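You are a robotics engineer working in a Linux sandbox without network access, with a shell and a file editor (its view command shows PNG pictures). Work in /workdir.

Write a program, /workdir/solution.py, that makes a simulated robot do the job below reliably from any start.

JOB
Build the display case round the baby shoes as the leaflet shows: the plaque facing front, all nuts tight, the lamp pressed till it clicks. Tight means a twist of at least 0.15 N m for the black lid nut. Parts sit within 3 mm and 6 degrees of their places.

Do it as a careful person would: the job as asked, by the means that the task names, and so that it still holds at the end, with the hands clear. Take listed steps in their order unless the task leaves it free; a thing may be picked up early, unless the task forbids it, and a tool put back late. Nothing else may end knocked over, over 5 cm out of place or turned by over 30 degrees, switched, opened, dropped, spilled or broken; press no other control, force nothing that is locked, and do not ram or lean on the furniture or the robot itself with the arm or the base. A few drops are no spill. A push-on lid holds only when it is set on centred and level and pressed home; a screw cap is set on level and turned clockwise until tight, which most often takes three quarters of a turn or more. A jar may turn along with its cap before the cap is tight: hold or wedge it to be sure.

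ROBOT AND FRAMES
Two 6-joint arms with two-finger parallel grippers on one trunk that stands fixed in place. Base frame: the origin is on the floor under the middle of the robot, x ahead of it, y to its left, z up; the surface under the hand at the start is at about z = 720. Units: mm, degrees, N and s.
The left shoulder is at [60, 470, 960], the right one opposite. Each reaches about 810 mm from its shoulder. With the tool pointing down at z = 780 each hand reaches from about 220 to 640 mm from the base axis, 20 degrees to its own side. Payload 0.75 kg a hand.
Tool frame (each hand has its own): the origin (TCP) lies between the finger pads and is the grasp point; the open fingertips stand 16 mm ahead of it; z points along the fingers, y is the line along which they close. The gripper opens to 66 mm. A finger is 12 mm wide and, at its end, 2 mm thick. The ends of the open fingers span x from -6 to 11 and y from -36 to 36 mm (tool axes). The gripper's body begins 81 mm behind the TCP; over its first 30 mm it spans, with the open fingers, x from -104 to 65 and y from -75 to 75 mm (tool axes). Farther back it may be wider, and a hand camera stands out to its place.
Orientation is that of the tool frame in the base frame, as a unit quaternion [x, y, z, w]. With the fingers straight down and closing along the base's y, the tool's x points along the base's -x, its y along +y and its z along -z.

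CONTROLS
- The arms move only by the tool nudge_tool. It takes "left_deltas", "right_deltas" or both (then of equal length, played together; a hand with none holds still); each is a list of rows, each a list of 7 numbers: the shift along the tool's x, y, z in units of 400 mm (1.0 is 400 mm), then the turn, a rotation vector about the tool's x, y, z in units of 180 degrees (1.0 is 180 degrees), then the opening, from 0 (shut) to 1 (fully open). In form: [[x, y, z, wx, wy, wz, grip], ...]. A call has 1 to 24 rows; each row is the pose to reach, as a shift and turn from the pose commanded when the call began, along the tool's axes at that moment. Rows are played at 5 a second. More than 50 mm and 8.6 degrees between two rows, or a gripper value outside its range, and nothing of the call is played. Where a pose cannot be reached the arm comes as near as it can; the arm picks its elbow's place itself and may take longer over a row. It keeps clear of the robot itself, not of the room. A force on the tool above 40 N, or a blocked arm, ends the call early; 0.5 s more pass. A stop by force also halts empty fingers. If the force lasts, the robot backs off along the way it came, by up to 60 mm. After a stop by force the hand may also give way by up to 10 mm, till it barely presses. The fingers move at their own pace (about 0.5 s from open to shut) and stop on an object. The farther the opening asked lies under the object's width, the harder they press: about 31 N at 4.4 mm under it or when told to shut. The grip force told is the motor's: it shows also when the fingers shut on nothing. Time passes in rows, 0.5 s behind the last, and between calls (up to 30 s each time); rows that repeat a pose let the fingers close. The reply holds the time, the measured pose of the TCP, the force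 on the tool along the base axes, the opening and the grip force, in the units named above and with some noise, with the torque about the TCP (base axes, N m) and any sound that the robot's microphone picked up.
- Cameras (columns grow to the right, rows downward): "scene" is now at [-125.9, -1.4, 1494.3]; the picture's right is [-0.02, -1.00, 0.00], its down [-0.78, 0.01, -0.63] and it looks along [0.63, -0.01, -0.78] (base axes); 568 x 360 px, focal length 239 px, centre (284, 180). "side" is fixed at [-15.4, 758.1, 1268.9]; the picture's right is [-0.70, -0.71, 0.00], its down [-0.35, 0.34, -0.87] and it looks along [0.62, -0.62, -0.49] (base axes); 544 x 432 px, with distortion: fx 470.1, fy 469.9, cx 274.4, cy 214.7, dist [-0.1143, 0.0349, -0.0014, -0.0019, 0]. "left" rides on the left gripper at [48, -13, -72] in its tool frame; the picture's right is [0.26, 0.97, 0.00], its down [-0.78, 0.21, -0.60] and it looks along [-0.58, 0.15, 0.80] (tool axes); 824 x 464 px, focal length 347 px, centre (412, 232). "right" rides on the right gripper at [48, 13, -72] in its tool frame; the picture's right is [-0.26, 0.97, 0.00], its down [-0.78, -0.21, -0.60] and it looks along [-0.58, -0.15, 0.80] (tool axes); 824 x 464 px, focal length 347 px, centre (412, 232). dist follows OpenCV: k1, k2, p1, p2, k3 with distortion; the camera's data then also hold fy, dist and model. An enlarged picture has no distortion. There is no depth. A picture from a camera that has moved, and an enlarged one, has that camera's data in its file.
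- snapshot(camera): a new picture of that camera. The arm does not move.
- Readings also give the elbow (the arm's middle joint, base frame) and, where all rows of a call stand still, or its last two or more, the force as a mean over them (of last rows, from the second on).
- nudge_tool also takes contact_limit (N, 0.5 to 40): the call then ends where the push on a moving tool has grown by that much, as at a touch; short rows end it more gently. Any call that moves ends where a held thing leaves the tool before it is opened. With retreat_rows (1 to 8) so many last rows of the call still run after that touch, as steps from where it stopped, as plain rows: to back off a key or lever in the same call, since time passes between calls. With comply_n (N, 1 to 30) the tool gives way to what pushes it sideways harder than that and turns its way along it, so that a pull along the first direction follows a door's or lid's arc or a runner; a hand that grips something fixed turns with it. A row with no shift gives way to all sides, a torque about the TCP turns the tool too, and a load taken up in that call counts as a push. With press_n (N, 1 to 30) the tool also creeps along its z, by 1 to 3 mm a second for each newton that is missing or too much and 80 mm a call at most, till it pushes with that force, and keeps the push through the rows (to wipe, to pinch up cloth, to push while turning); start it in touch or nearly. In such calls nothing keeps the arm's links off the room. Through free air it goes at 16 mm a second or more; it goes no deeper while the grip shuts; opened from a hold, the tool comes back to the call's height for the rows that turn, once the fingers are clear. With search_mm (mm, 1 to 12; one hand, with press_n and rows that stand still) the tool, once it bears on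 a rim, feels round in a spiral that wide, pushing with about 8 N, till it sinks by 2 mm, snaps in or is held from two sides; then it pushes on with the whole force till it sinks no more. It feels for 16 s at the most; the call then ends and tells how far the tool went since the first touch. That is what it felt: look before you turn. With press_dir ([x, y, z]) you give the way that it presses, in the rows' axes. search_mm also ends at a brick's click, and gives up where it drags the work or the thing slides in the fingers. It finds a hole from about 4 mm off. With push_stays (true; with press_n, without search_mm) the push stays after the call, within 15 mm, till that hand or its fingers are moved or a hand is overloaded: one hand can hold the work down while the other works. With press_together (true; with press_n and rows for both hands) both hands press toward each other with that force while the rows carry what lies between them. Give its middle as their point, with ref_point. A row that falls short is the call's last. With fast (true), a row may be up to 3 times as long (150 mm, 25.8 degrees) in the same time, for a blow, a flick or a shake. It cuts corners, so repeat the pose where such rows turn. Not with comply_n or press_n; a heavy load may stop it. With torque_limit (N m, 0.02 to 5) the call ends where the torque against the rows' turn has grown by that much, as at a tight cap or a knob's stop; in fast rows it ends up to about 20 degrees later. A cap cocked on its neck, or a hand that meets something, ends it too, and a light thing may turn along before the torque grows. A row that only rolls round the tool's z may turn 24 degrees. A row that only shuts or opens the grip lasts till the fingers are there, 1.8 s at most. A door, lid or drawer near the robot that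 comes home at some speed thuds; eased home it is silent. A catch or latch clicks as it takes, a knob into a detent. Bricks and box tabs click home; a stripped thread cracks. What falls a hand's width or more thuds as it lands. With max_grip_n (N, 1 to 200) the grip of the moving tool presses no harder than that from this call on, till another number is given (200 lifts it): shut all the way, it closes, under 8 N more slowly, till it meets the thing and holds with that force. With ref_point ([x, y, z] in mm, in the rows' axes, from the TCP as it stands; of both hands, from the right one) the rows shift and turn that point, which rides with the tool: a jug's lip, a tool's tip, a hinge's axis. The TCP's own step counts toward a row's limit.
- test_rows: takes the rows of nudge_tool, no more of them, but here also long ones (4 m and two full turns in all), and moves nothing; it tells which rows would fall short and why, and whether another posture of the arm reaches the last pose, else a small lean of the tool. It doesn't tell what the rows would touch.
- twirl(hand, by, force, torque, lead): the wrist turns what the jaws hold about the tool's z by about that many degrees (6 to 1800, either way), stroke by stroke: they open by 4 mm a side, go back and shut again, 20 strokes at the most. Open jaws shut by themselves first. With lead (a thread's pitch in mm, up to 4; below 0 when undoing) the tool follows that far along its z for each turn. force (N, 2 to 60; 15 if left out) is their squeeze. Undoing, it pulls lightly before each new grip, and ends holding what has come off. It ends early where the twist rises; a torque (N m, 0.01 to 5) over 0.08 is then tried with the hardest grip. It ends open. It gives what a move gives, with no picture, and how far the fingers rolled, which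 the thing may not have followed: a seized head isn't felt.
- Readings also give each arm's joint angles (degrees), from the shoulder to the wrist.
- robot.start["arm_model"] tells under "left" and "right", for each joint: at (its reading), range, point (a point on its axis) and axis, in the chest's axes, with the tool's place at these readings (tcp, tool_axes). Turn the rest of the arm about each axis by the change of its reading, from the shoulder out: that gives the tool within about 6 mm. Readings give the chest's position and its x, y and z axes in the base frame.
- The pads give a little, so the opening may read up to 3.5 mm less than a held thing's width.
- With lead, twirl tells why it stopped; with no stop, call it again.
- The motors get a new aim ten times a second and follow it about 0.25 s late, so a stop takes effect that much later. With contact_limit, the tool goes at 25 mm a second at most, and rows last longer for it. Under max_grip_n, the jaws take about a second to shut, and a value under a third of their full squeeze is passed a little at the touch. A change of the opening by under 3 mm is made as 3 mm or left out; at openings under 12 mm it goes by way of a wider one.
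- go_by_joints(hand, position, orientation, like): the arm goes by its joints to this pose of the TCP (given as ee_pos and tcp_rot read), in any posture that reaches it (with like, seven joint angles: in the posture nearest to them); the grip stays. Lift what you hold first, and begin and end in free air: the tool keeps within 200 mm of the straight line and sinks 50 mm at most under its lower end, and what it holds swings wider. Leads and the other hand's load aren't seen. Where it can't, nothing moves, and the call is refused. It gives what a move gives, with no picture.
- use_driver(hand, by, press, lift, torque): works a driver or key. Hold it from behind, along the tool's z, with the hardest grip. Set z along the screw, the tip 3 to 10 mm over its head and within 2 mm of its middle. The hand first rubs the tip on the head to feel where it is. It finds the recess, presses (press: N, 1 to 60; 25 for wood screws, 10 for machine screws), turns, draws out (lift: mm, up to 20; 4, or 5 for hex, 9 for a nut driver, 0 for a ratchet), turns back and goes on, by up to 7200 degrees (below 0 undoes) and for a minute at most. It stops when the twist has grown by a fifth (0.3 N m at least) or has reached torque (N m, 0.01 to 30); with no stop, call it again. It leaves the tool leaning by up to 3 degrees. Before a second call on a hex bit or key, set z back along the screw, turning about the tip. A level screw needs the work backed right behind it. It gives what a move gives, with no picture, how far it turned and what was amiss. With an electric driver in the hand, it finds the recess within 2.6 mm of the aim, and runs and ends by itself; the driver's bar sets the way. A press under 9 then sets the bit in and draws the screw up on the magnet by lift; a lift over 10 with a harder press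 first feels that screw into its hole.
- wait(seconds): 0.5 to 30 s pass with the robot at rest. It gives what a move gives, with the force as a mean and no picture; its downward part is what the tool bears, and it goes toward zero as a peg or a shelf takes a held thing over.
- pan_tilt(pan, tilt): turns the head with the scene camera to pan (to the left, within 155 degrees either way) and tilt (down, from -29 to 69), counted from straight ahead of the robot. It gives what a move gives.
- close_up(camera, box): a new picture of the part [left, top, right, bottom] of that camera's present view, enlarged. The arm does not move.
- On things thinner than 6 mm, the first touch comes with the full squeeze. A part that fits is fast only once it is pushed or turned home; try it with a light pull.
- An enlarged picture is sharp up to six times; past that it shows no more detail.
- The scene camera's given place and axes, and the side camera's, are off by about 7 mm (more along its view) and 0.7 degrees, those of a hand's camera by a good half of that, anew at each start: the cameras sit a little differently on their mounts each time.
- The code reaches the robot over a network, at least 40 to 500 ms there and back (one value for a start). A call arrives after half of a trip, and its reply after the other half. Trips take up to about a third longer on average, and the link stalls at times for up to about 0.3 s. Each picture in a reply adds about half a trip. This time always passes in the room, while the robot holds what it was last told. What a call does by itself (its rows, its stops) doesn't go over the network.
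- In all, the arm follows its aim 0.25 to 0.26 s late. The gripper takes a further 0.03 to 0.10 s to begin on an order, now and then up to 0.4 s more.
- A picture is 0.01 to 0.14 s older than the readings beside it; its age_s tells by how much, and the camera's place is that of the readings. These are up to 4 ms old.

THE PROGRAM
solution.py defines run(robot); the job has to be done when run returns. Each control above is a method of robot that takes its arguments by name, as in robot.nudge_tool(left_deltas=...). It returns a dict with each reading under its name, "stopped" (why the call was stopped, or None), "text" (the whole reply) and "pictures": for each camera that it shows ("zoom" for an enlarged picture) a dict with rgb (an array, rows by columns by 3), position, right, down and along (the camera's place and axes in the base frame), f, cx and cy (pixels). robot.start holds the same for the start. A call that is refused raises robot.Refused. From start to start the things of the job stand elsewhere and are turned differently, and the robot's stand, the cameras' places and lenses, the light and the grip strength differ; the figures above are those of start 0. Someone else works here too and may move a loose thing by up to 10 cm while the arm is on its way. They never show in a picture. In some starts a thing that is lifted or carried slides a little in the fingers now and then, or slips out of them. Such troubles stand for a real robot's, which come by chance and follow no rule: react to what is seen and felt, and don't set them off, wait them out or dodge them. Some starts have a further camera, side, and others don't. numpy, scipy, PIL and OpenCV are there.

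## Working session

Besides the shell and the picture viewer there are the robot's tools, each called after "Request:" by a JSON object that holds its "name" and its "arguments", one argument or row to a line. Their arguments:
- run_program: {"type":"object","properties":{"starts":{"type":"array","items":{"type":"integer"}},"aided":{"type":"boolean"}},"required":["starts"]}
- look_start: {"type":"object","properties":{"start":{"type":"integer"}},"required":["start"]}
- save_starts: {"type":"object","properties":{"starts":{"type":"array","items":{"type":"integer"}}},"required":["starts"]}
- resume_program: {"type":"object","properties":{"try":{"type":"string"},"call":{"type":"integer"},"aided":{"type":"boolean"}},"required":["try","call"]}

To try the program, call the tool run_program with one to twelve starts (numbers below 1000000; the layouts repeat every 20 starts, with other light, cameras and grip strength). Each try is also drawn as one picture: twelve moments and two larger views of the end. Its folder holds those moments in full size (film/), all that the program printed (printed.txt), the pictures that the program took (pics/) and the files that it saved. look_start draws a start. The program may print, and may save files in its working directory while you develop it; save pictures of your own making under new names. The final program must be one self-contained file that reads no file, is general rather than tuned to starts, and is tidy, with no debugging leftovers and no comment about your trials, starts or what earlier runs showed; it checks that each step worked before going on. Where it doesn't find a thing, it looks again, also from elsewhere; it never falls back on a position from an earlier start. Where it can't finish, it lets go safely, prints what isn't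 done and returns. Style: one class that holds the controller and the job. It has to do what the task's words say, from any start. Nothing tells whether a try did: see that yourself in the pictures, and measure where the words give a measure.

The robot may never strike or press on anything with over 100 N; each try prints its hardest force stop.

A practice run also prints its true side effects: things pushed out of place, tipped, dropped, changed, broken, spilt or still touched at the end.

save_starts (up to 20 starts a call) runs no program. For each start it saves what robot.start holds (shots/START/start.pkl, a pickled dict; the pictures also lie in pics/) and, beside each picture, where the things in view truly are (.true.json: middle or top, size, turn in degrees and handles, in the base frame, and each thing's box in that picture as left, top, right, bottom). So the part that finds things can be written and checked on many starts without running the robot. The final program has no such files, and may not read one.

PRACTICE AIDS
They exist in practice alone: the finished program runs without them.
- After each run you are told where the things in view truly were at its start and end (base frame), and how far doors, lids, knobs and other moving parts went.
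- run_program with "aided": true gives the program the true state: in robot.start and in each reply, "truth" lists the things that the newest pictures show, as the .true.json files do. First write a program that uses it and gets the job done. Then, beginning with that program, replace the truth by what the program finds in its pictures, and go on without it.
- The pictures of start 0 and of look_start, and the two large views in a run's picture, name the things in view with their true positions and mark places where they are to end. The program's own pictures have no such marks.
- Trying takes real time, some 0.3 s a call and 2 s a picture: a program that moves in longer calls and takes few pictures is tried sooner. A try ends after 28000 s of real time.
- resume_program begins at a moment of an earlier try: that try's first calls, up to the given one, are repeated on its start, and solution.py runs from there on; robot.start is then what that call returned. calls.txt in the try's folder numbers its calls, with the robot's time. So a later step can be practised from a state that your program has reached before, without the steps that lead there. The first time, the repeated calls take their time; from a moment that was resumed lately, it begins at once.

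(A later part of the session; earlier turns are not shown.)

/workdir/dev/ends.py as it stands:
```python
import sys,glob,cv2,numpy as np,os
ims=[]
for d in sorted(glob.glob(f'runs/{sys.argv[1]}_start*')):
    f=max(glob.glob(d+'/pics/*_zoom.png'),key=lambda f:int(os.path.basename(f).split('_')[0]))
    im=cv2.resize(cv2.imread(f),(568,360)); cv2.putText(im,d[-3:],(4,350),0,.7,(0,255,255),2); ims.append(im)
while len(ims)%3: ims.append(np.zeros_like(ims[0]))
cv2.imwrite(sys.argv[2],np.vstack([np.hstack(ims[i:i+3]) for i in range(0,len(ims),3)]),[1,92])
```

```bash
cd /workdir && cmp solution.py /tmp/final_d2.py && echo same && python3 -c "import ast;ast.parse(open('solution.py').read());print('ok')" && wc solution.py && diff /tmp/final_c.py solution.py
```

```text
same
ok
  2037  13729 113651 solution.py
371a372,373
> # How far a thing may slide and turn between the pads at one time (mm and degrees).
> SLIDE = np.array([3.5, 0, 3.5, 0, 7, 0])
808c810,811
<         fit.slopes, fit.prior, fit.good = slopes, prior, fit.match > (0.5 if edge_on else sort.good) and fit.support > 8
---
>         fit.slopes, fit.prior, fit.edge_on = slopes, prior, edge_on
>         fit.good = fit.match > (0.5 if edge_on else sort.good) and fit.support > 8
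906a910,928
>     def follow_turn(self, view, arm):
>         """Looks for a pane that has swung far in the fingers, or the lid that has rolled between them, and believes a plainly better fit."""
>         thing, usual = arm.held, self.sight(view, arm.held)
>         if usual.edge_on or usual.match > 0.6:
>             return
>         item, axis, angles = (arm.grip, Y, range(-26, 27, 13)) if thing.kind.pane else (thing, Z, (-10, 0, 10))
>         pose, before, fits = item.pose, self.doubt.copy(), []
>         self.loosen(arm.grip, SLIDE * [2, 0, 2, 0, 1, 0])
>         self.loosen(thing, [0, 0, 0, 0, 0, 4 * (item is thing)])
>         for angle in angles:
>             item.pose = pose @ spin(axis, angle)
>             fits.append((self.sight(view, thing), item.pose))
>         fit, item.pose = max(fits, key=lambda entry: entry[0].support)
>         if fit.good and fit.match > usual.match + 0.15 and fit.support > usual.support + 12:
>             self.believe(fit)
>             print(f'The {thing.kind.name} has turned in the fingers.')
>         else:
>             item.pose, self.doubt = pose, before
> 
913,916c935,941
<         grips = {id(arm.held): arm.grip for arm in self.arms if arm.held and not (view.camera is self.head and arm.held.kind.tumbles)}
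<         return np.array([self.observe(view, thing, grips[id(thing)], [3.5, 0, 3.5, 0, 7, 0]) if id(thing) in grips
<                          else self.observe(view, thing, thing if thing.parent is None else None, [4, 4, 2.5, 2, 2, 6])
<                          for thing in things], bool)
---
>         holders = {id(arm.held): arm for arm in self.arms if arm.held and not (view.camera is self.head and arm.held.kind.tumbles)}
>         seen = [self.observe(view, thing, holders[id(thing)].grip, SLIDE) if id(thing) in holders
>                 else self.observe(view, thing, thing if thing.parent is None else None, [4, 4, 2.5, 2, 2, 6]) for thing in things]
>         for thing in things:
>             if id(thing) in holders and (thing.kind.pane or thing.kind is LID):
>                 self.follow_turn(view, holders[id(thing)])
>         return np.array(seen, bool)
```

Request:
{"name": "run_program", "arguments": {
  "starts": [388,390,398,399,401,403,404,406,408,409,414,420]
}}

```text
start 388: the program ran to its end; ended at 1980 s after 1132 calls; force stops 0; side effects: none; picture: runs/037_start388/film.png
truly, at the start (base frame, mm): baby shoe middle [453.0, -235.0, 754.0], turned -90.0 degrees; baby shoe middle [375.0, -235.0, 754.0], turned -90.0 degrees; cedar cube middle [365.0, -439.0, 732.0], turned -27.0 degrees; brass plaque middle [448.0, -365.0, 746.0], turned -90.0 degrees; grooved corner post middle [595.0, 90.0, 771.0], turned -90.0 degrees; grooved corner post middle [595.0, 30.0, 771.0], turned -90.0 degrees; grooved corner post middle [595.0, -30.0, 771.0], turned -90.0 degrees; grooved corner post middle [595.0, -90.0, 771.0], turned -90.0 degrees; green back panel middle [618.0, -270.0, 768.0], turned -90.0 degrees; long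 clear pane middle [583.0, -270.0, 768.0], turned -90.0 degrees; short clear pane middle [548.0, -270.0, 768.0], turned -90.0 degrees; short clear pane middle [513.0, -270.0, 768.0], turned -90.0 degrees; clear case lid middle [528.0, 280.0, 751.0], turned -90.0 degrees; black lid nut middle [378.0, 392.0, 736.0], turned -90.0 degrees; black lid nut middle [378.0, 339.0, 736.0], turned -90.0 degrees; black lid nut middle [378.0, 286.0, 736.0], turned -90.0 degrees
truly, at the end (base frame, mm): baby shoe middle [416.0, 26.0, 772.0], turned -91.0 degrees; baby shoe middle [480.0, 27.0, 772.0], turned -90.0 degrees; cedar cube middle [476.0, -71.0, 756.0], turned -90.0 degrees; brass plaque middle [412.0, -71.0, 760.0], turned -91.0 degrees; grooved corner post middle [519.0, 104.0, 788.0], turned 180.0 degrees; grooved corner post middle [377.0, -105.0, 788.0], turned 180.0 degrees; grooved corner post middle [379.0, 105.0, 788.0], turned -1.0 degrees; grooved corner post middle [518.0, -106.0, 788.0], turned 0.0 degrees; green back panel middle [519.0, -1.0, 790.0], turned -90.0 degrees; long clear pane middle [378.0, 0.0, 790.0], turned -90.0 degrees; short clear pane middle [448.0, -106.0, 790.0], turned 179.0 degrees; short clear pane middle [449.0, 104.0, 790.0], turned 0.0 degrees; clear case lid middle [448.0, -1.0, 837.0], turned 90.0 degrees; black lid nut middle [377.0, -105.0, 839.0], turned 30.0 degrees; black lid nut middle [378.0, 105.0, 839.0], turned -138.0 degrees; black lid nut middle [518.0, 104.0, 839.0], turned 88.0 degrees
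Setback: the shoe does not sit in its place.
The short pane has turned in the fingers.
The display case is built.

start 390: the program ran to its end; ended at 1571 s after 1079 calls; force stops 0; side effects: none; picture: runs/037_start390/film.png
truly, at the start (base frame, mm): baby shoe middle [403.0, -185.0, 754.0], turned -90.0 degrees; baby shoe middle [325.0, -185.0, 754.0], turned -90.0 degrees; cedar cube middle [464.0, -97.0, 742.0], turned -174.0 degrees; brass plaque middle [398.0, -315.0, 746.0], turned -90.0 degrees; grooved corner post middle [545.0, 140.0, 771.0], turned -90.0 degrees; grooved corner post middle [545.0, 80.0, 771.0], turned -90.0 degrees; grooved corner post middle [545.0, 20.0, 771.0], turned -90.0 degrees; grooved corner post middle [545.0, -40.0, 771.0], turned -90.0 degrees; green back panel middle [568.0, -220.0, 768.0], turned -90.0 degrees; long clear pane middle [533.0, -220.0, 768.0], turned -90.0 degrees; short clear pane middle [498.0, -220.0, 768.0], turned -90.0 degrees; short clear pane middle [463.0, -220.0, 768.0], turned -90.0 degrees; clear case lid middle [478.0, 330.0, 751.0], turned -90.0 degrees; black lid nut middle [346.0, 428.0, 736.0], turned -22.0 degrees; black lid nut middle [328.0, 389.0, 736.0], turned -90.0 degrees; black lid nut middle [330.0, 346.0, 736.0], turned -11.0 degrees
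truly, at the end (base frame, mm): baby shoe middle [365.0, 78.0, 772.0], turned -89.0 degrees; baby shoe middle [429.0, 79.0, 772.0], turned -90.0 degrees; cedar cube middle [425.0, -20.0, 756.0], turned 91.0 degrees; brass plaque middle [362.0, -20.0, 760.0], turned -89.0 degrees; grooved corner post middle [468.0, -53.0, 788.0], turned -89.0 degrees; grooved corner post middle [466.0, 157.0, 788.0], turned 1.0 degrees; grooved corner post middle [326.0, 156.0, 788.0], turned 91.0 degrees; grooved corner post middle [328.0, -55.0, 788.0], turned -90.0 degrees; green back panel middle [467.0, 52.0, 790.0], turned -90.0 degrees; long clear pane middle [327.0, 50.0, 790.0], turned 90.0 degrees; short clear pane middle [398.0, -54.0, 790.0], turned -179.0 degrees; short clear pane middle [396.0, 157.0, 790.0], turned -179.0 degrees; clear case lid middle [398.0, 51.0, 837.0], turned -89.0 degrees; black lid nut middle [326.0, 155.0, 839.0], turned -79.0 degrees; black lid nut middle [328.0, -55.0, 839.0], turned 34.0 degrees; black lid nut middle [468.0, -53.0, 839.0], turned 120.0 degrees
Setback: the shoe does not sit in its place.
The long pane has turned in the fingers.
The display case is built.

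start 398: the program ran to its end; ended at 569 s after 456 calls; force stops 0; side effects: none; picture: runs/037_start398/film.png
truly, at the start (base frame, mm): baby shoe middle [453.0, -185.0, 754.0], turned -90.0 degrees; baby shoe middle [375.0, -185.0, 754.0], turned -90.0 degrees; cedar cube middle [510.0, -334.0, 742.0], turned 21.0 degrees; brass plaque middle [448.0, -315.0, 746.0], turned -90.0 degrees; grooved corner post middle [595.0, 140.0, 771.0], turned -90.0 degrees; grooved corner post middle [595.0, 80.0, 771.0], turned -90.0 degrees; grooved corner post middle [595.0, 20.0, 771.0], turned -90.0 degrees; grooved corner post middle [595.0, -40.0, 771.0], turned -90.0 degrees; green back panel middle [618.0, -220.0, 768.0], turned -90.0 degrees; long clear pane middle [583.0, -220.0, 768.0], turned -90.0 degrees; short clear pane middle [548.0, -220.0, 768.0], turned -90.0 degrees; short clear pane middle [513.0, -220.0, 768.0], turned -90.0 degrees; clear case lid middle [528.0, 330.0, 751.0], turned -90.0 degrees; black lid nut middle [367.0, 459.0, 736.0], turned 21.0 degrees; black lid nut middle [383.0, 398.0, 736.0], turned 100.0 degrees; black lid nut middle [365.0, 352.0, 736.0], turned 19.0 degrees
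truly, at the end (base frame, mm): baby shoe middle [416.0, 77.0, 772.0], turned -90.0 degrees; baby shoe middle [480.0, 77.0, 772.0], turned -90.0 degrees; cedar cube middle [476.0, -21.0, 756.0], turned -90.0 degrees; brass plaque middle [412.0, -21.0, 760.0], turned -90.0 degrees; grooved corner post middle [518.0, -55.0, 788.0], turned -89.0 degrees; grooved corner post middle [518.0, 155.0, 788.0], turned 179.0 degrees; grooved corner post middle [378.0, 155.0, 788.0], turned -90.0 degrees; grooved corner post middle [378.0, -55.0, 788.0], turned -90.0 degrees; green back panel middle [554.0, 50.0, 759.0], turned -90.0 degrees; long clear pane middle [583.0, -220.0, 768.0], turned -90.0 degrees; short clear pane middle [548.0, -220.0, 768.0], turned -90.0 degrees; short clear pane middle [513.0, -220.0, 768.0], turned -90.0 degrees; clear case lid middle [528.0, 330.0, 751.0], turned -90.0 degrees; black lid nut middle [367.0, 459.0, 736.0], turned 21.0 degrees; black lid nut middle [383.0, 398.0, 736.0], turned 101.0 degrees; black lid nut middle [365.0, 352.0, 736.0], turned 19.0 degrees
Setback: the base is not where it was.
Setback: the green panel is not where it was.
Setback: the green panel is not where it was.
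Setback: the green panel is not where it was.
Setback: the green panel is not where it was.
Setback: the green panel is not where it was.
Setback: the green panel is not where it was.
Setback: the green panel is not where it was.
Giving up: the green panel is not where it was.
Not done: green panel, short pane, short pane, long pane, lid, nut, nut, nut, nut, lamp.

start 399: the program ran to its end; ended at 1592 s after 1108 calls; force stops 0; side effects: none; picture: runs/037_start399/film.png
truly, at the start (base frame, mm): baby shoe middle [453.0, -185.0, 754.0], turned -90.0 degrees; baby shoe middle [375.0, -185.0, 754.0], turned -90.0 degrees; cedar cube middle [296.0, -295.0, 732.0], turned 68.0 degrees; brass plaque middle [448.0, -315.0, 746.0], turned -90.0 degrees; grooved corner post middle [595.0, 140.0, 771.0], turned -90.0 degrees; grooved corner post middle [595.0, 80.0, 771.0], turned -90.0 degrees; grooved corner post middle [595.0, 20.0, 771.0], turned -90.0 degrees; grooved corner post middle [595.0, -40.0, 771.0], turned -90.0 degrees; green back panel middle [618.0, -220.0, 768.0], turned -90.0 degrees; long clear pane middle [583.0, -220.0, 768.0], turned -90.0 degrees; short clear pane middle [548.0, -220.0, 768.0], turned -90.0 degrees; short clear pane middle [513.0, -220.0, 768.0], turned -90.0 degrees; clear case lid middle [528.0, 330.0, 751.0], turned -90.0 degrees; black lid nut middle [378.0, 442.0, 736.0], turned -90.0 degrees; black lid nut middle [378.0, 389.0, 736.0], turned -90.0 degrees; black lid nut middle [395.0, 333.0, 736.0], turned 71.0 degrees
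truly, at the end (base frame, mm): baby shoe middle [416.0, 78.0, 772.0], turned -90.0 degrees; baby shoe middle [480.0, 76.0, 772.0], turned -90.0 degrees; cedar cube middle [475.0, -20.0, 756.0], turned -90.0 degrees; brass plaque middle [411.0, -21.0, 760.0], turned -90.0 degrees; grooved corner post middle [518.0, 154.0, 788.0], turned 180.0 degrees; grooved corner post middle [376.0, -55.0, 788.0], turned 180.0 degrees; grooved corner post middle [378.0, 156.0, 788.0], turned -91.0 degrees; grooved corner post middle [517.0, -55.0, 788.0], turned 0.0 degrees; green back panel middle [517.0, 50.0, 790.0], turned -90.0 degrees; long clear pane middle [377.0, 50.0, 790.0], turned -90.0 degrees; short clear pane middle [447.0, -55.0, 790.0], turned 180.0 degrees; short clear pane middle [448.0, 155.0, 790.0], turned 180.0 degrees; clear case lid middle [447.0, 50.0, 837.0], turned -91.0 degrees; black lid nut middle [378.0, 155.0, 839.0], turned -162.0 degrees; black lid nut middle [517.0, -55.0, 839.0], turned 37.0 degrees; black lid nut middle [377.0, -55.0, 839.0], turned -149.0 degrees
Setback: the shoe does not sit in its place.
The display case is built.

start 401: the program ran to its end; ended at 1956 s after 1065 calls; force stops 0; side effects: none; picture: runs/037_start401/film.png
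truly, at the start (base frame, mm): baby shoe middle [353.0, -335.0, 754.0], turned -90.0 degrees; baby shoe middle [275.0, -335.0, 754.0], turned -90.0 degrees; cedar cube middle [312.0, -487.0, 742.0], turned -80.0 degrees; brass plaque middle [348.0, -465.0, 746.0], turned -90.0 degrees; grooved corner post middle [495.0, -10.0, 771.0], turned -90.0 degrees; grooved corner post middle [495.0, -70.0, 771.0], turned -90.0 degrees; grooved corner post middle [495.0, -130.0, 771.0], turned -90.0 degrees; grooved corner post middle [495.0, -190.0, 771.0], turned -90.0 degrees; green back panel middle [518.0, -370.0, 768.0], turned -90.0 degrees; long clear pane middle [483.0, -370.0, 768.0], turned -90.0 degrees; short clear pane middle [448.0, -370.0, 768.0], turned -90.0 degrees; short clear pane middle [413.0, -370.0, 768.0], turned -90.0 degrees; clear case lid middle [428.0, 180.0, 751.0], turned -90.0 degrees; black lid nut middle [278.0, 292.0, 736.0], turned -90.0 degrees; black lid nut middle [278.0, 239.0, 736.0], turned -90.0 degrees; black lid nut middle [278.0, 186.0, 736.0], turned -90.0 degrees
truly, at the end (base frame, mm): baby shoe middle [313.0, -75.0, 772.0], turned -91.0 degrees; baby shoe middle [379.0, -74.0, 772.0], turned -90.0 degrees; cedar cube middle [374.0, -171.0, 756.0], turned -1.0 degrees; brass plaque middle [309.0, -172.0, 760.0], turned -91.0 degrees; grooved corner post middle [277.0, 5.0, 788.0], turned 180.0 degrees; grooved corner post middle [275.0, -205.0, 788.0], turned 89.0 degrees; grooved corner post middle [417.0, 4.0, 788.0], turned -90.0 degrees; grooved corner post middle [415.0, -206.0, 788.0], turned -91.0 degrees; green back panel middle [416.0, -101.0, 790.0], turned -90.0 degrees; long clear pane middle [277.0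, -99.0, 790.0], turned -90.0 degrees; short clear pane middle [346.0, -205.0, 790.0], turned 179.0 degrees; short clear pane middle [348.0, 5.0, 790.0], turned 179.0 degrees; clear case lid middle [345.0, -100.0, 837.0], turned 90.0 degrees; black lid nut middle [275.0, -205.0, 839.0], turned 44.0 degrees; black lid nut middle [417.0, 4.0, 839.0], turned 57.0 degrees; black lid nut middle [277.0, 5.0, 839.0], turned -154.0 degrees
The display case is built.

start 403: the program ran to its end; ended at 1865 s after 1106 calls; force stops 0; side effects: none; picture: runs/037_start403/film.png
truly, at the start (base frame, mm): baby shoe middle [437.0, -237.0, 754.0], turned 88.0 degrees; baby shoe middle [375.0, -235.0, 754.0], turned -90.0 degrees; cedar cube middle [510.0, -446.0, 732.0], turned 17.0 degrees; brass plaque middle [448.0, -365.0, 746.0], turned -90.0 degrees; grooved corner post middle [595.0, 90.0, 771.0], turned -90.0 degrees; grooved corner post middle [595.0, 30.0, 771.0], turned -90.0 degrees; grooved corner post middle [595.0, -30.0, 771.0], turned -90.0 degrees; grooved corner post middle [595.0, -90.0, 771.0], turned -90.0 degrees; green back panel middle [618.0, -270.0, 768.0], turned -90.0 degrees; long clear pane middle [583.0, -270.0, 768.0], turned -90.0 degrees; short clear pane middle [548.0, -270.0, 768.0], turned -90.0 degrees; short clear pane middle [513.0, -270.0, 768.0], turned -90.0 degrees; clear case lid middle [528.0, 280.0, 751.0], turned -90.0 degrees; black lid nut middle [378.0, 392.0, 736.0], turned -90.0 degrees; black lid nut middle [378.0, 339.0, 736.0], turned -90.0 degrees; black lid nut middle [378.0, 286.0, 736.0], turned -90.0 degrees
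truly, at the end (base frame, mm): baby shoe middle [480.0, 29.0, 772.0], turned -90.0 degrees; baby shoe middle [417.0, 28.0, 772.0], turned -90.0 degrees; cedar cube middle [476.0, -70.0, 756.0], turned 0.0 degrees; brass plaque middle [412.0, -70.0, 760.0], turned -90.0 degrees; grooved corner post middle [518.0, 106.0, 788.0], turned 180.0 degrees; grooved corner post middle [378.0, 106.0, 788.0], turned -90.0 degrees; grooved corner post middle [377.0, -105.0, 788.0], turned -90.0 degrees; grooved corner post middle [518.0, -104.0, 788.0], turned 1.0 degrees; green back panel middle [517.0, 1.0, 790.0], turned -90.0 degrees; long clear pane middle [378.0, 1.0, 790.0], turned -90.0 degrees; short clear pane middle [448.0, -104.0, 790.0], turned -180.0 degrees; short clear pane middle [448.0, 106.0, 790.0], turned 0.0 degrees; clear case lid middle [448.0, 0.0, 837.0], turned 90.0 degrees; black lid nut middle [378.0, 106.0, 839.0], turned -146.0 degrees; black lid nut middle [378.0, -104.0, 839.0], turned 31.0 degrees; black lid nut middle [518.0, 106.0, 839.0], turned 72.0 degrees
Setback: the nut is not where it was.
The display case is built.

start 404: the program ran to its end; ended at 1547 s after 1113 calls; force stops 0; side effects: none; picture: runs/037_start404/film.png
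truly, at the start (base frame, mm): baby shoe middle [403.0, -185.0, 754.0], turned -90.0 degrees; baby shoe middle [325.0, -185.0, 754.0], turned -90.0 degrees; cedar cube middle [345.0, -338.0, 742.0], turned 73.0 degrees; brass plaque middle [398.0, -315.0, 746.0], turned -90.0 degrees; grooved corner post middle [545.0, 140.0, 771.0], turned -90.0 degrees; grooved corner post middle [545.0, 80.0, 771.0], turned -90.0 degrees; grooved corner post middle [545.0, 20.0, 771.0], turned -90.0 degrees; grooved corner post middle [545.0, -40.0, 771.0], turned -90.0 degrees; green back panel middle [568.0, -220.0, 768.0], turned -90.0 degrees; long clear pane middle [533.0, -220.0, 768.0], turned -90.0 degrees; short clear pane middle [498.0, -220.0, 768.0], turned -90.0 degrees; short clear pane middle [463.0, -220.0, 768.0], turned -90.0 degrees; clear case lid middle [478.0, 330.0, 751.0], turned -90.0 degrees; black lid nut middle [328.0, 442.0, 736.0], turned -90.0 degrees; black lid nut middle [328.0, 389.0, 736.0], turned -90.0 degrees; black lid nut middle [313.0, 333.0, 736.0], turned 171.0 degrees
truly, at the end (base frame, mm): baby shoe middle [365.0, 77.0, 772.0], turned -90.0 degrees; baby shoe middle [429.0, 76.0, 772.0], turned -90.0 degrees; cedar cube middle [424.0, -22.0, 756.0], turned -90.0 degrees; brass plaque middle [360.0, -21.0, 760.0], turned -90.0 degrees; grooved corner post middle [466.0, -56.0, 788.0], turned -90.0 degrees; grooved corner post middle [467.0, 154.0, 788.0], turned -180.0 degrees; grooved corner post middle [327.0, 155.0, 788.0], turned 89.0 degrees; grooved corner post middle [326.0, -55.0, 788.0], turned -90.0 degrees; green back panel middle [466.0, 50.0, 790.0], turned -90.0 degrees; long clear pane middle [327.0, 49.0,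 790.0], turned 90.0 degrees; short clear pane middle [397.0, -55.0, 790.0], turned 180.0 degrees; short clear pane middle [397.0, 154.0, 790.0], turned 180.0 degrees; clear case lid middle [397.0, 50.0, 837.0], turned -91.0 degrees; black lid nut middle [327.0, 155.0, 839.0], turned -174.0 degrees; black lid nut middle [326.0, -55.0, 839.0], turned 37.0 degrees; black lid nut middle [466.0, -55.0, 839.0], turned -85.0 degrees
Setback: the shoe does not sit in its place.
The display case is built.

start 406: the program ran to its end; ended at 2080 s after 1114 calls; force stops 0; side effects: none; picture: runs/037_start406/film.png
truly, at the start (base frame, mm): baby shoe middle [453.0, -285.0, 754.0], turned -90.0 degrees; baby shoe middle [375.0, -285.0, 754.0], turned -90.0 degrees; cedar cube middle [577.0, -454.0, 742.0], turned -31.0 degrees; brass plaque middle [448.0, -415.0, 746.0], turned -90.0 degrees; grooved corner post middle [595.0, 40.0, 771.0], turned -90.0 degrees; grooved corner post middle [595.0, -20.0, 771.0], turned -90.0 degrees; grooved corner post middle [595.0, -80.0, 771.0], turned -90.0 degrees; grooved corner post middle [595.0, -140.0, 771.0], turned -90.0 degrees; green back panel middle [618.0, -320.0, 768.0], turned -90.0 degrees; long clear pane middle [583.0, -320.0, 768.0], turned -90.0 degrees; short clear pane middle [548.0, -320.0, 768.0], turned -90.0 degrees; short clear pane middle [513.0, -320.0, 768.0], turned -90.0 degrees; clear case lid middle [528.0, 230.0, 751.0], turned -90.0 degrees; black lid nut middle [378.0, 342.0, 736.0], turned -90.0 degrees; black lid nut middle [378.0, 289.0, 736.0], turned -90.0 degrees; black lid nut middle [380.0, 223.0, 736.0], turned 134.0 degrees
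truly, at the end (base frame, mm): baby shoe middle [412.0, -20.0, 772.0], turned -90.0 degrees; baby shoe middle [476.0, -20.0, 772.0], turned -90.0 degrees; cedar cube middle [472.0, -118.0, 756.0], turned -90.0 degrees; brass plaque middle [408.0, -119.0, 760.0], turned -90.0 degrees; grooved corner post middle [514.0, 58.0, 788.0], turned -180.0 degrees; grooved corner post middle [374.0, 58.0, 788.0], turned -88.0 degrees; grooved corner post middle [375.0, -153.0, 788.0], turned 90.0 degrees; grooved corner post middle [514.0, -152.0, 788.0], turned 0.0 degrees; green back panel middle [514.0, -47.0, 790.0], turned -90.0 degrees; long clear pane middle [374.0, -47.0, 790.0], turned -90.0 degrees; short clear pane middle [445.0, -152.0, 790.0], turned -180.0 degrees; short clear pane middle [445.0, 58.0, 790.0], turned 180.0 degrees; clear case lid middle [445.0, -48.0, 837.0], turned -90.0 degrees; black lid nut middle [374.0, -152.0, 839.0], turned 59.0 degrees; black lid nut middle [514.0, -152.0, 839.0], turned -167.0 degrees; black lid nut middle [514.0, 58.0, 839.0], turned -45.0 degrees
Setback: the shoe is not where it was.
The display case is built.

start 408: the program ran to its end; ended at 1839 s after 1107 calls; force stops 0; side effects: none; picture: runs/037_start408/film.png
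truly, at the start (base frame, mm): baby shoe middle [453.0, -235.0, 754.0], turned -90.0 degrees; baby shoe middle [375.0, -235.0, 754.0], turned -90.0 degrees; cedar cube middle [365.0, -439.0, 732.0], turned -27.0 degrees; brass plaque middle [448.0, -365.0, 746.0], turned -90.0 degrees; grooved corner post middle [595.0, 90.0, 771.0], turned -90.0 degrees; grooved corner post middle [595.0, 30.0, 771.0], turned -90.0 degrees; grooved corner post middle [595.0, -30.0, 771.0], turned -90.0 degrees; grooved corner post middle [595.0, -90.0, 771.0], turned -90.0 degrees; green back panel middle [618.0, -270.0, 768.0], turned -90.0 degrees; long clear pane middle [583.0, -270.0, 768.0], turned -90.0 degrees; short clear pane middle [548.0, -270.0, 768.0], turned -90.0 degrees; short clear pane middle [513.0, -270.0, 768.0], turned -90.0 degrees; clear case lid middle [528.0, 280.0, 751.0], turned -90.0 degrees; black lid nut middle [378.0, 392.0, 736.0], turned -90.0 degrees; black lid nut middle [378.0, 339.0, 736.0], turned -90.0 degrees; black lid nut middle [378.0, 286.0, 736.0], turned -90.0 degrees
truly, at the end (base frame, mm): baby shoe middle [414.0, 28.0, 772.0], turned -90.0 degrees; baby shoe middle [477.0, 29.0, 772.0], turned -90.0 degrees; cedar cube middle [475.0, -69.0, 756.0], turned -89.0 degrees; brass plaque middle [411.0, -69.0, 760.0], turned -89.0 degrees; grooved corner post middle [515.0, 108.0, 788.0], turned -179.0 degrees; grooved corner post middle [377.0, -104.0, 788.0], turned -179.0 degrees; grooved corner post middle [375.0, 106.0, 788.0], turned -1.0 degrees; grooved corner post middle [517.0, -102.0, 788.0], turned 0.0 degrees; green back panel middle [516.0, 4.0, 790.0], turned -89.0 degrees; long clear pane middle [376.0, 1.0,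 790.0], turned -89.0 degrees; short clear pane middle [448.0, -103.0, 790.0], turned -179.0 degrees; short clear pane middle [446.0, 108.0, 790.0], turned 1.0 degrees; clear case lid middle [446.0, 3.0, 837.0], turned 91.0 degrees; black lid nut middle [377.0, -104.0, 839.0], turned 33.0 degrees; black lid nut middle [375.0, 106.0, 839.0], turned -133.0 degrees; black lid nut middle [515.0, 108.0, 839.0], turned 92.0 degrees
The green panel has turned in the fingers.
The display case is built.

start 409: the program ran to its end; ended at 1672 s after 1147 calls; force stops 0; side effects: none; picture: runs/037_start409/film.png
truly, at the start (base frame, mm): baby shoe middle [353.0, -235.0, 754.0], turned -90.0 degrees; baby shoe middle [275.0, -235.0, 754.0], turned -90.0 degrees; cedar cube middle [448.0, -407.0, 742.0], turned -135.0 degrees; brass plaque middle [348.0, -365.0, 746.0], turned -90.0 degrees; grooved corner post middle [495.0, 90.0, 771.0], turned -90.0 degrees; grooved corner post middle [495.0, 30.0, 771.0], turned -90.0 degrees; grooved corner post middle [495.0, -30.0, 771.0], turned -90.0 degrees; grooved corner post middle [495.0, -90.0, 771.0], turned -90.0 degrees; green back panel middle [518.0, -270.0, 768.0], turned -90.0 degrees; long clear pane middle [483.0, -270.0, 768.0], turned -90.0 degrees; short clear pane middle [448.0, -270.0, 768.0], turned -90.0 degrees; short clear pane middle [413.0, -270.0, 768.0], turned -90.0 degrees; clear case lid middle [428.0, 280.0, 751.0], turned -90.0 degrees; black lid nut middle [278.0, 392.0, 736.0], turned -90.0 degrees; black lid nut middle [278.0, 339.0, 736.0], turned -90.0 degrees; black lid nut middle [280.0, 299.0, 736.0], turned -177.0 degrees
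truly, at the end (base frame, mm): baby shoe middle [314.0, 27.0, 772.0], turned -90.0 degrees; baby shoe middle [378.0, 27.0, 772.0], turned -90.0 degrees; cedar cube middle [375.0, -70.0, 756.0], turned -90.0 degrees; brass plaque middle [311.0, -70.0, 760.0], turned -90.0 degrees; grooved corner post middle [416.0, 106.0, 788.0], turned 90.0 degrees; grooved corner post middle [275.0, 105.0, 788.0], turned 90.0 degrees; grooved corner post middle [277.0, -105.0, 788.0], turned 90.0 degrees; grooved corner post middle [417.0, -104.0, 788.0], turned 91.0 degrees; green back panel middle [417.0, 1.0, 790.0], turned 90.0 degrees; long clear pane middle [276.0, -1.0, 790.0], turned -90.0 degrees; short clear pane middle [347.0, -104.0, 790.0], turned -180.0 degrees; short clear pane middle [345.0, 106.0, 790.0], turned -180.0 degrees; clear case lid middle [347.0, 0.0, 837.0], turned -90.0 degrees; black lid nut middle [417.0, -104.0, 839.0], turned -11.0 degrees; black lid nut middle [276.0, 105.0, 839.0], turned -148.0 degrees; black lid nut middle [277.0, -105.0, 839.0], turned -99.0 degrees
The display case is built.

start 414: the program ran to its end; ended at 1656 s after 1086 calls; force stops 0; side effects: none; picture: runs/037_start414/film.png
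truly, at the start (base frame, mm): baby shoe middle [403.0, -335.0, 754.0], turned -90.0 degrees; baby shoe middle [325.0, -335.0, 754.0], turned -90.0 degrees; cedar cube middle [361.0, -462.0, 742.0], turned 31.0 degrees; brass plaque middle [398.0, -465.0, 746.0], turned -90.0 degrees; grooved corner post middle [545.0, -10.0, 771.0], turned -90.0 degrees; grooved corner post middle [545.0, -70.0, 771.0], turned -90.0 degrees; grooved corner post middle [545.0, -130.0, 771.0], turned -90.0 degrees; grooved corner post middle [545.0, -190.0, 771.0], turned -90.0 degrees; green back panel middle [568.0, -370.0, 768.0], turned -90.0 degrees; long clear pane middle [533.0, -370.0, 768.0], turned -90.0 degrees; short clear pane middle [498.0, -370.0, 768.0], turned -90.0 degrees; short clear pane middle [463.0, -370.0, 768.0], turned -90.0 degrees; clear case lid middle [478.0, 180.0, 751.0], turned -90.0 degrees; black lid nut middle [328.0, 292.0, 736.0], turned -90.0 degrees; black lid nut middle [328.0, 239.0, 736.0], turned -90.0 degrees; black lid nut middle [328.0, 186.0, 736.0], turned -90.0 degrees
truly, at the end (base frame, mm): baby shoe middle [364.0, -70.0, 772.0], turned -89.0 degrees; baby shoe middle [427.0, -69.0, 772.0], turned -89.0 degrees; cedar cube middle [424.0, -168.0, 756.0], turned 1.0 degrees; brass plaque middle [360.0, -168.0, 760.0], turned -89.0 degrees; grooved corner post middle [325.0, 8.0, 788.0], turned -89.0 degrees; grooved corner post middle [327.0, -203.0, 788.0], turned 180.0 degrees; grooved corner post middle [465.0, 9.0, 788.0], turned -89.0 degrees; grooved corner post middle [467.0, -201.0, 788.0], turned -89.0 degrees; green back panel middle [466.0, -96.0, 790.0], turned -89.0 degrees; long clear pane middle [326.0, -97.0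, 790.0], turned -89.0 degrees; short clear pane middle [397.0, -202.0, 790.0], turned -179.0 degrees; short clear pane middle [395.0, 8.0, 790.0], turned 0.0 degrees; clear case lid middle [396.0, -97.0, 837.0], turned -89.0 degrees; black lid nut middle [464.0, 9.0, 839.0], turned 1.0 degrees; black lid nut middle [324.0, 7.0, 839.0], turned -145.0 degrees; black lid nut middle [327.0, -203.0, 839.0], turned -100.0 degrees
The display case is built.

start 420: the program ran to its end; ended at 1744 s after 1289 calls; force stops 0; side effects: none; picture: runs/037_start420/film.png
truly, at the start (base frame, mm): baby shoe middle [503.0, -135.0, 754.0], turned -90.0 degrees; baby shoe middle [425.0, -135.0, 754.0], turned -90.0 degrees; cedar cube middle [548.0, -289.0, 742.0], turned 58.0 degrees; brass plaque middle [498.0, -265.0, 746.0], turned -90.0 degrees; grooved corner post middle [645.0, 190.0, 771.0], turned -90.0 degrees; grooved corner post middle [645.0, 130.0, 771.0], turned -90.0 degrees; grooved corner post middle [645.0, 70.0, 771.0], turned -90.0 degrees; grooved corner post middle [645.0, 10.0, 771.0], turned -90.0 degrees; green back panel middle [668.0, -170.0, 768.0], turned -90.0 degrees; long clear pane middle [633.0, -170.0, 768.0], turned -90.0 degrees; short clear pane middle [598.0, -170.0, 768.0], turned -90.0 degrees; short clear pane middle [563.0, -170.0, 768.0], turned -90.0 degrees; clear case lid middle [578.0, 380.0, 751.0], turned -90.0 degrees; black lid nut middle [428.0, 492.0, 736.0], turned -90.0 degrees; black lid nut middle [428.0, 439.0, 736.0], turned -90.0 degrees; black lid nut middle [428.0, 386.0, 736.0], turned -90.0 degrees
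truly, at the end (base frame, mm): baby shoe middle [466.0, 126.0, 772.0], turned -90.0 degrees; baby shoe middle [529.0, 127.0, 772.0], turned -90.0 degrees; cedar cube middle [524.0, 30.0, 756.0], turned 179.0 degrees; brass plaque middle [459.0, 30.0, 760.0], turned -90.0 degrees; grooved corner post middle [567.0, 206.0, 788.0], turned 180.0 degrees; grooved corner post middle [426.0, -4.0, 788.0], turned -92.0 degrees; grooved corner post middle [566.0, -4.0, 788.0], turned -90.0 degrees; grooved corner post middle [427.0, 207.0, 788.0], turned 0.0 degrees; green back panel middle [566.0, 101.0, 790.0], turned -90.0 degrees; long clear pane middle [427.0, 102.0, 790.0], turned -90.0 degrees; short clear pane middle [496.0, -4.0, 790.0], turned 180.0 degrees; short clear pane middle [497.0, 206.0, 790.0], turned 0.0 degrees; clear case lid middle [496.0, 101.0, 837.0], turned -90.0 degrees; black lid nut middle [426.0, 206.0, 839.0], turned -151.0 degrees; black lid nut middle [426.0, -4.0, 839.0], turned 31.0 degrees; black lid nut middle [566.0, -4.0, 839.0], turned 3.0 degrees
Setback: the shoe does not sit in its place.
The display case is built.
```

```bash
cd /workdir && cp solution.py /tmp/final_d2_run037.py; python3 dev/lean.py 037; python3 dev/ends.py 037 /tmp/ends.jpg; cat runs/037_start398/printed.txt; tail -n 90 runs/037_start398/calls.txt | cut -c1-220; ls runs/037_start398/pics | tail -70 | tr '\n' ' '
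```

```text
037_start388 212:-0.2 228:-0.1 231:-0.1 244:-0.1 ... -0.1 -0.0 -0.1 -0.1 -0.2 -0.2 -0.2 -0.2 -0.1 -0.1 yaw -0.2
037_start390 205:-0.6 208:-0.6 221:-0.7 231:-0.6 ... -0.6 -0.6 -0.7 -0.7 -0.7 -0.8 -0.6 -0.5 -0.6 -0.6 yaw 0.1
037_start398 175:-0.4 178:-0.4 191:-0.5 202:-0.5 ... -0.5 -0.5 -0.5 -0.5 -0.6 -0.6 -0.6 -0.6 -0.6 -0.6 yaw -0.4
037_start399 206:-0.5 209:-0.5 222:-0.5 233:-0.5 ... -0.5 -0.5 -0.4 -0.6 -0.6 -0.5 -0.6 -0.5 -0.6 -0.5 yaw 0.0
037_start401 180:-0.4 195:-0.5 198:-0.6 211:-0.7 ... -0.6 -0.5 -0.5 -0.6 -0.6 -0.6 -0.6 -0.6 -0.6 -0.5 yaw -0.4
037_start403 166:0.1 182:0.1 185:-0.0 200:0.2 ... 0.1 0.2 0.1 0.1 0.0 0.2 0.2 0.1 0.1 0.1 yaw -0.5
037_start404 212:-0.5 215:-0.6 228:-0.7 238:-0.5 ... -0.5 -0.5 -0.7 -0.7 -0.6 -0.8 -0.6 -0.4 -0.5 -0.5 yaw 0.1
037_start406 171:-0.4 186:-0.4 189:-0.3 202:-0.4 ... -0.3 -0.3 -0.3 -0.3 -0.4 -0.5 -0.3 -0.3 -0.2 -0.3 yaw 0.2
037_start408 167:-0.6 184:-0.7 187:-0.8 200:-0.8 ... -0.7 -0.7 -0.7 -0.7 -0.7 -0.7 -0.7 -0.7 -0.6 -0.6 yaw 0.5
037_start409 194:-0.3 210:-0.3 213:-0.2 229:-0.2 ... -0.3 -0.2 -0.2 -0.3 -0.3 -0.4 -0.3 -0.2 -0.1 -0.1 yaw 0.3
037_start414 151:-0.3 165:-0.4 168:-0.5 181:-0.6 ... -0.4 -0.4 -0.3 -0.4 -0.5 -0.5 -0.6 -0.4 -0.5 -0.5 yaw 0.9
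037_start420 246:-0.7 260:-0.7 263:-0.7 276:-0.8 ... -0.7 -0.7 -0.8 -0.7 -0.8 -0.8 -0.7 -0.7 -0.8 -0.8 yaw -0.2
Setback: the base is not where it was.
Setback: the green panel is not where it was.
Setback: the green panel is not where it was.
Setback: the green panel is not where it was.
Setback: the green panel is not where it was.
Setback: the green panel is not where it was.
Setback: the green panel is not where it was.
Setback: the green panel is not where it was.
Giving up: the green panel is not where it was.
Not done: green panel, short pane, short pane, long pane, lid, nut, nut, nut, nut, lamp.
367 476.7 s snapshot
368 478.1 s nudge_tool
369 479.2 s nudge_tool
370 480.5 s nudge_tool
371 481.9 s nudge_tool
372 482.1 s close_up
373 486.1 s nudge_tool
374 486.2 s close_up
375 486.5 s snapshot
376 486.7 s close_up
377 486.9 s close_up
378 487.2 s close_up
379 487.4 s close_up
380 487.6 s close_up
381 487.8 s close_up
382 492.9 s nudge_tool
383 493.1 s snapshot
384 494.9 s nudge_tool
385 495.0 s snapshot
386 496.4 s nudge_tool
387 497.5 s nudge_tool
388 498.7 s nudge_tool
389 500.2 s nudge_tool
390 500.3 s close_up
391 504.1 s nudge_tool
392 504.3 s close_up
393 504.5 s snapshot
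394 504.8 s close_up
395 505.0 s close_up
396 505.2 s close_up
397 505.4 s close_up
398 505.7 s close_up
399 505.9 s close_up
400 511.0 s nudge_tool
401 511.1 s snapshot
402 512.9 s nudge_tool
403 513.1 s close_up
404 516.9 s nudge_tool
405 517.0 s close_up
406 517.3 s snapshot
407 517.5 s close_up
408 517.7 s close_up
409 517.9 s close_up
410 518.1 s close_up
411 518.4 s close_up
412 518.6 s close_up
413 523.9 s nudge_tool
414 524.1 s snapshot
415 525.9 s nudge_tool
416 526.0 s snapshot
417 527.4 s nudge_tool
418 528.5 s nudge_tool
419 529.3 s nudge_tool
420 530.2 s nudge_tool
421 531.4 s nudge_tool
422 532.9 s nudge_tool
423 533.0 s close_up
424 537.0 s nudge_tool
425 537.2 s close_up
426 537.5 s snapshot
427 537.7 s close_up
428 537.9 s close_up
429 538.1 s close_up
430 538.3 s close_up
431 538.5 s close_up
432 538.8 s close_up
433 543.9 s nudge_tool
434 544.1 s snapshot
435 545.7 s nudge_tool
436 545.8 s snapshot
437 547.6 s nudge_tool
438 547.8 s close_up
439 551.5 s nudge_tool
440 551.7 s close_up
441 552.0 s snapshot
442 552.2 s close_up
443 552.4 s close_up
444 552.6 s close_up
445 552.9 s close_up
446 553.1 s close_up
447 553.3 s close_up
448 558.3 s nudge_tool
449 558.4 s snapshot
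450 560.2 s nudge_tool
451 560.4 s snapshot
452 561.7 s nudge_tool
453 563.0 s nudge_tool
454 564.3 s nudge_tool
455 565.7 s nudge_tool
456 569.4 s nudge_tool
439_zoom.json 439_zoom.png 441_right.json 441_right.png 443_zoom.json 443_zoom.png 445_zoom.json 445_zoom.png 446_scene.json 446_scene.png 447_zoom.json 447_zoom.png 448_zoom.json 448_zoom.png 449_zoom.json 449_zoom.png 450_zoom.json 450_zoom.png 451_zoom.json 451_zoom.png 452_zoom.json 452_zoom.png 454_right.json 454_right.png 456_right.json 456_right.png 463_zoom.json 463_zoom.png 465_zoom.json 465_zoom.png 466_scene.json 466_scene.png 467_zoom.json 467_zoom.png 468_zoom.json 468_zoom.png 469_zoom.json 469_zoom.png 470_zoom.json 470_zoom.png 471_zoom.json 471_zoom.png 472_zoom.json 472_zoom.png 474_right.json 474_right.png 476_right.json 476_right.png 478_zoom.json 478_zoom.png 480_zoom.json 480_zoom.png 481_scene.json 481_scene.png 482_zoom.json 482_zoom.png 483_zoom.json 483_zoom.png 484_zoom.json 484_zoom.png 485_zoom.json 485_zoom.png 486_zoom.json 486_zoom.png 487_zoom.json 487_zoom.png 489_right.json 489_right.png 491_right.json 491_right.png 
```

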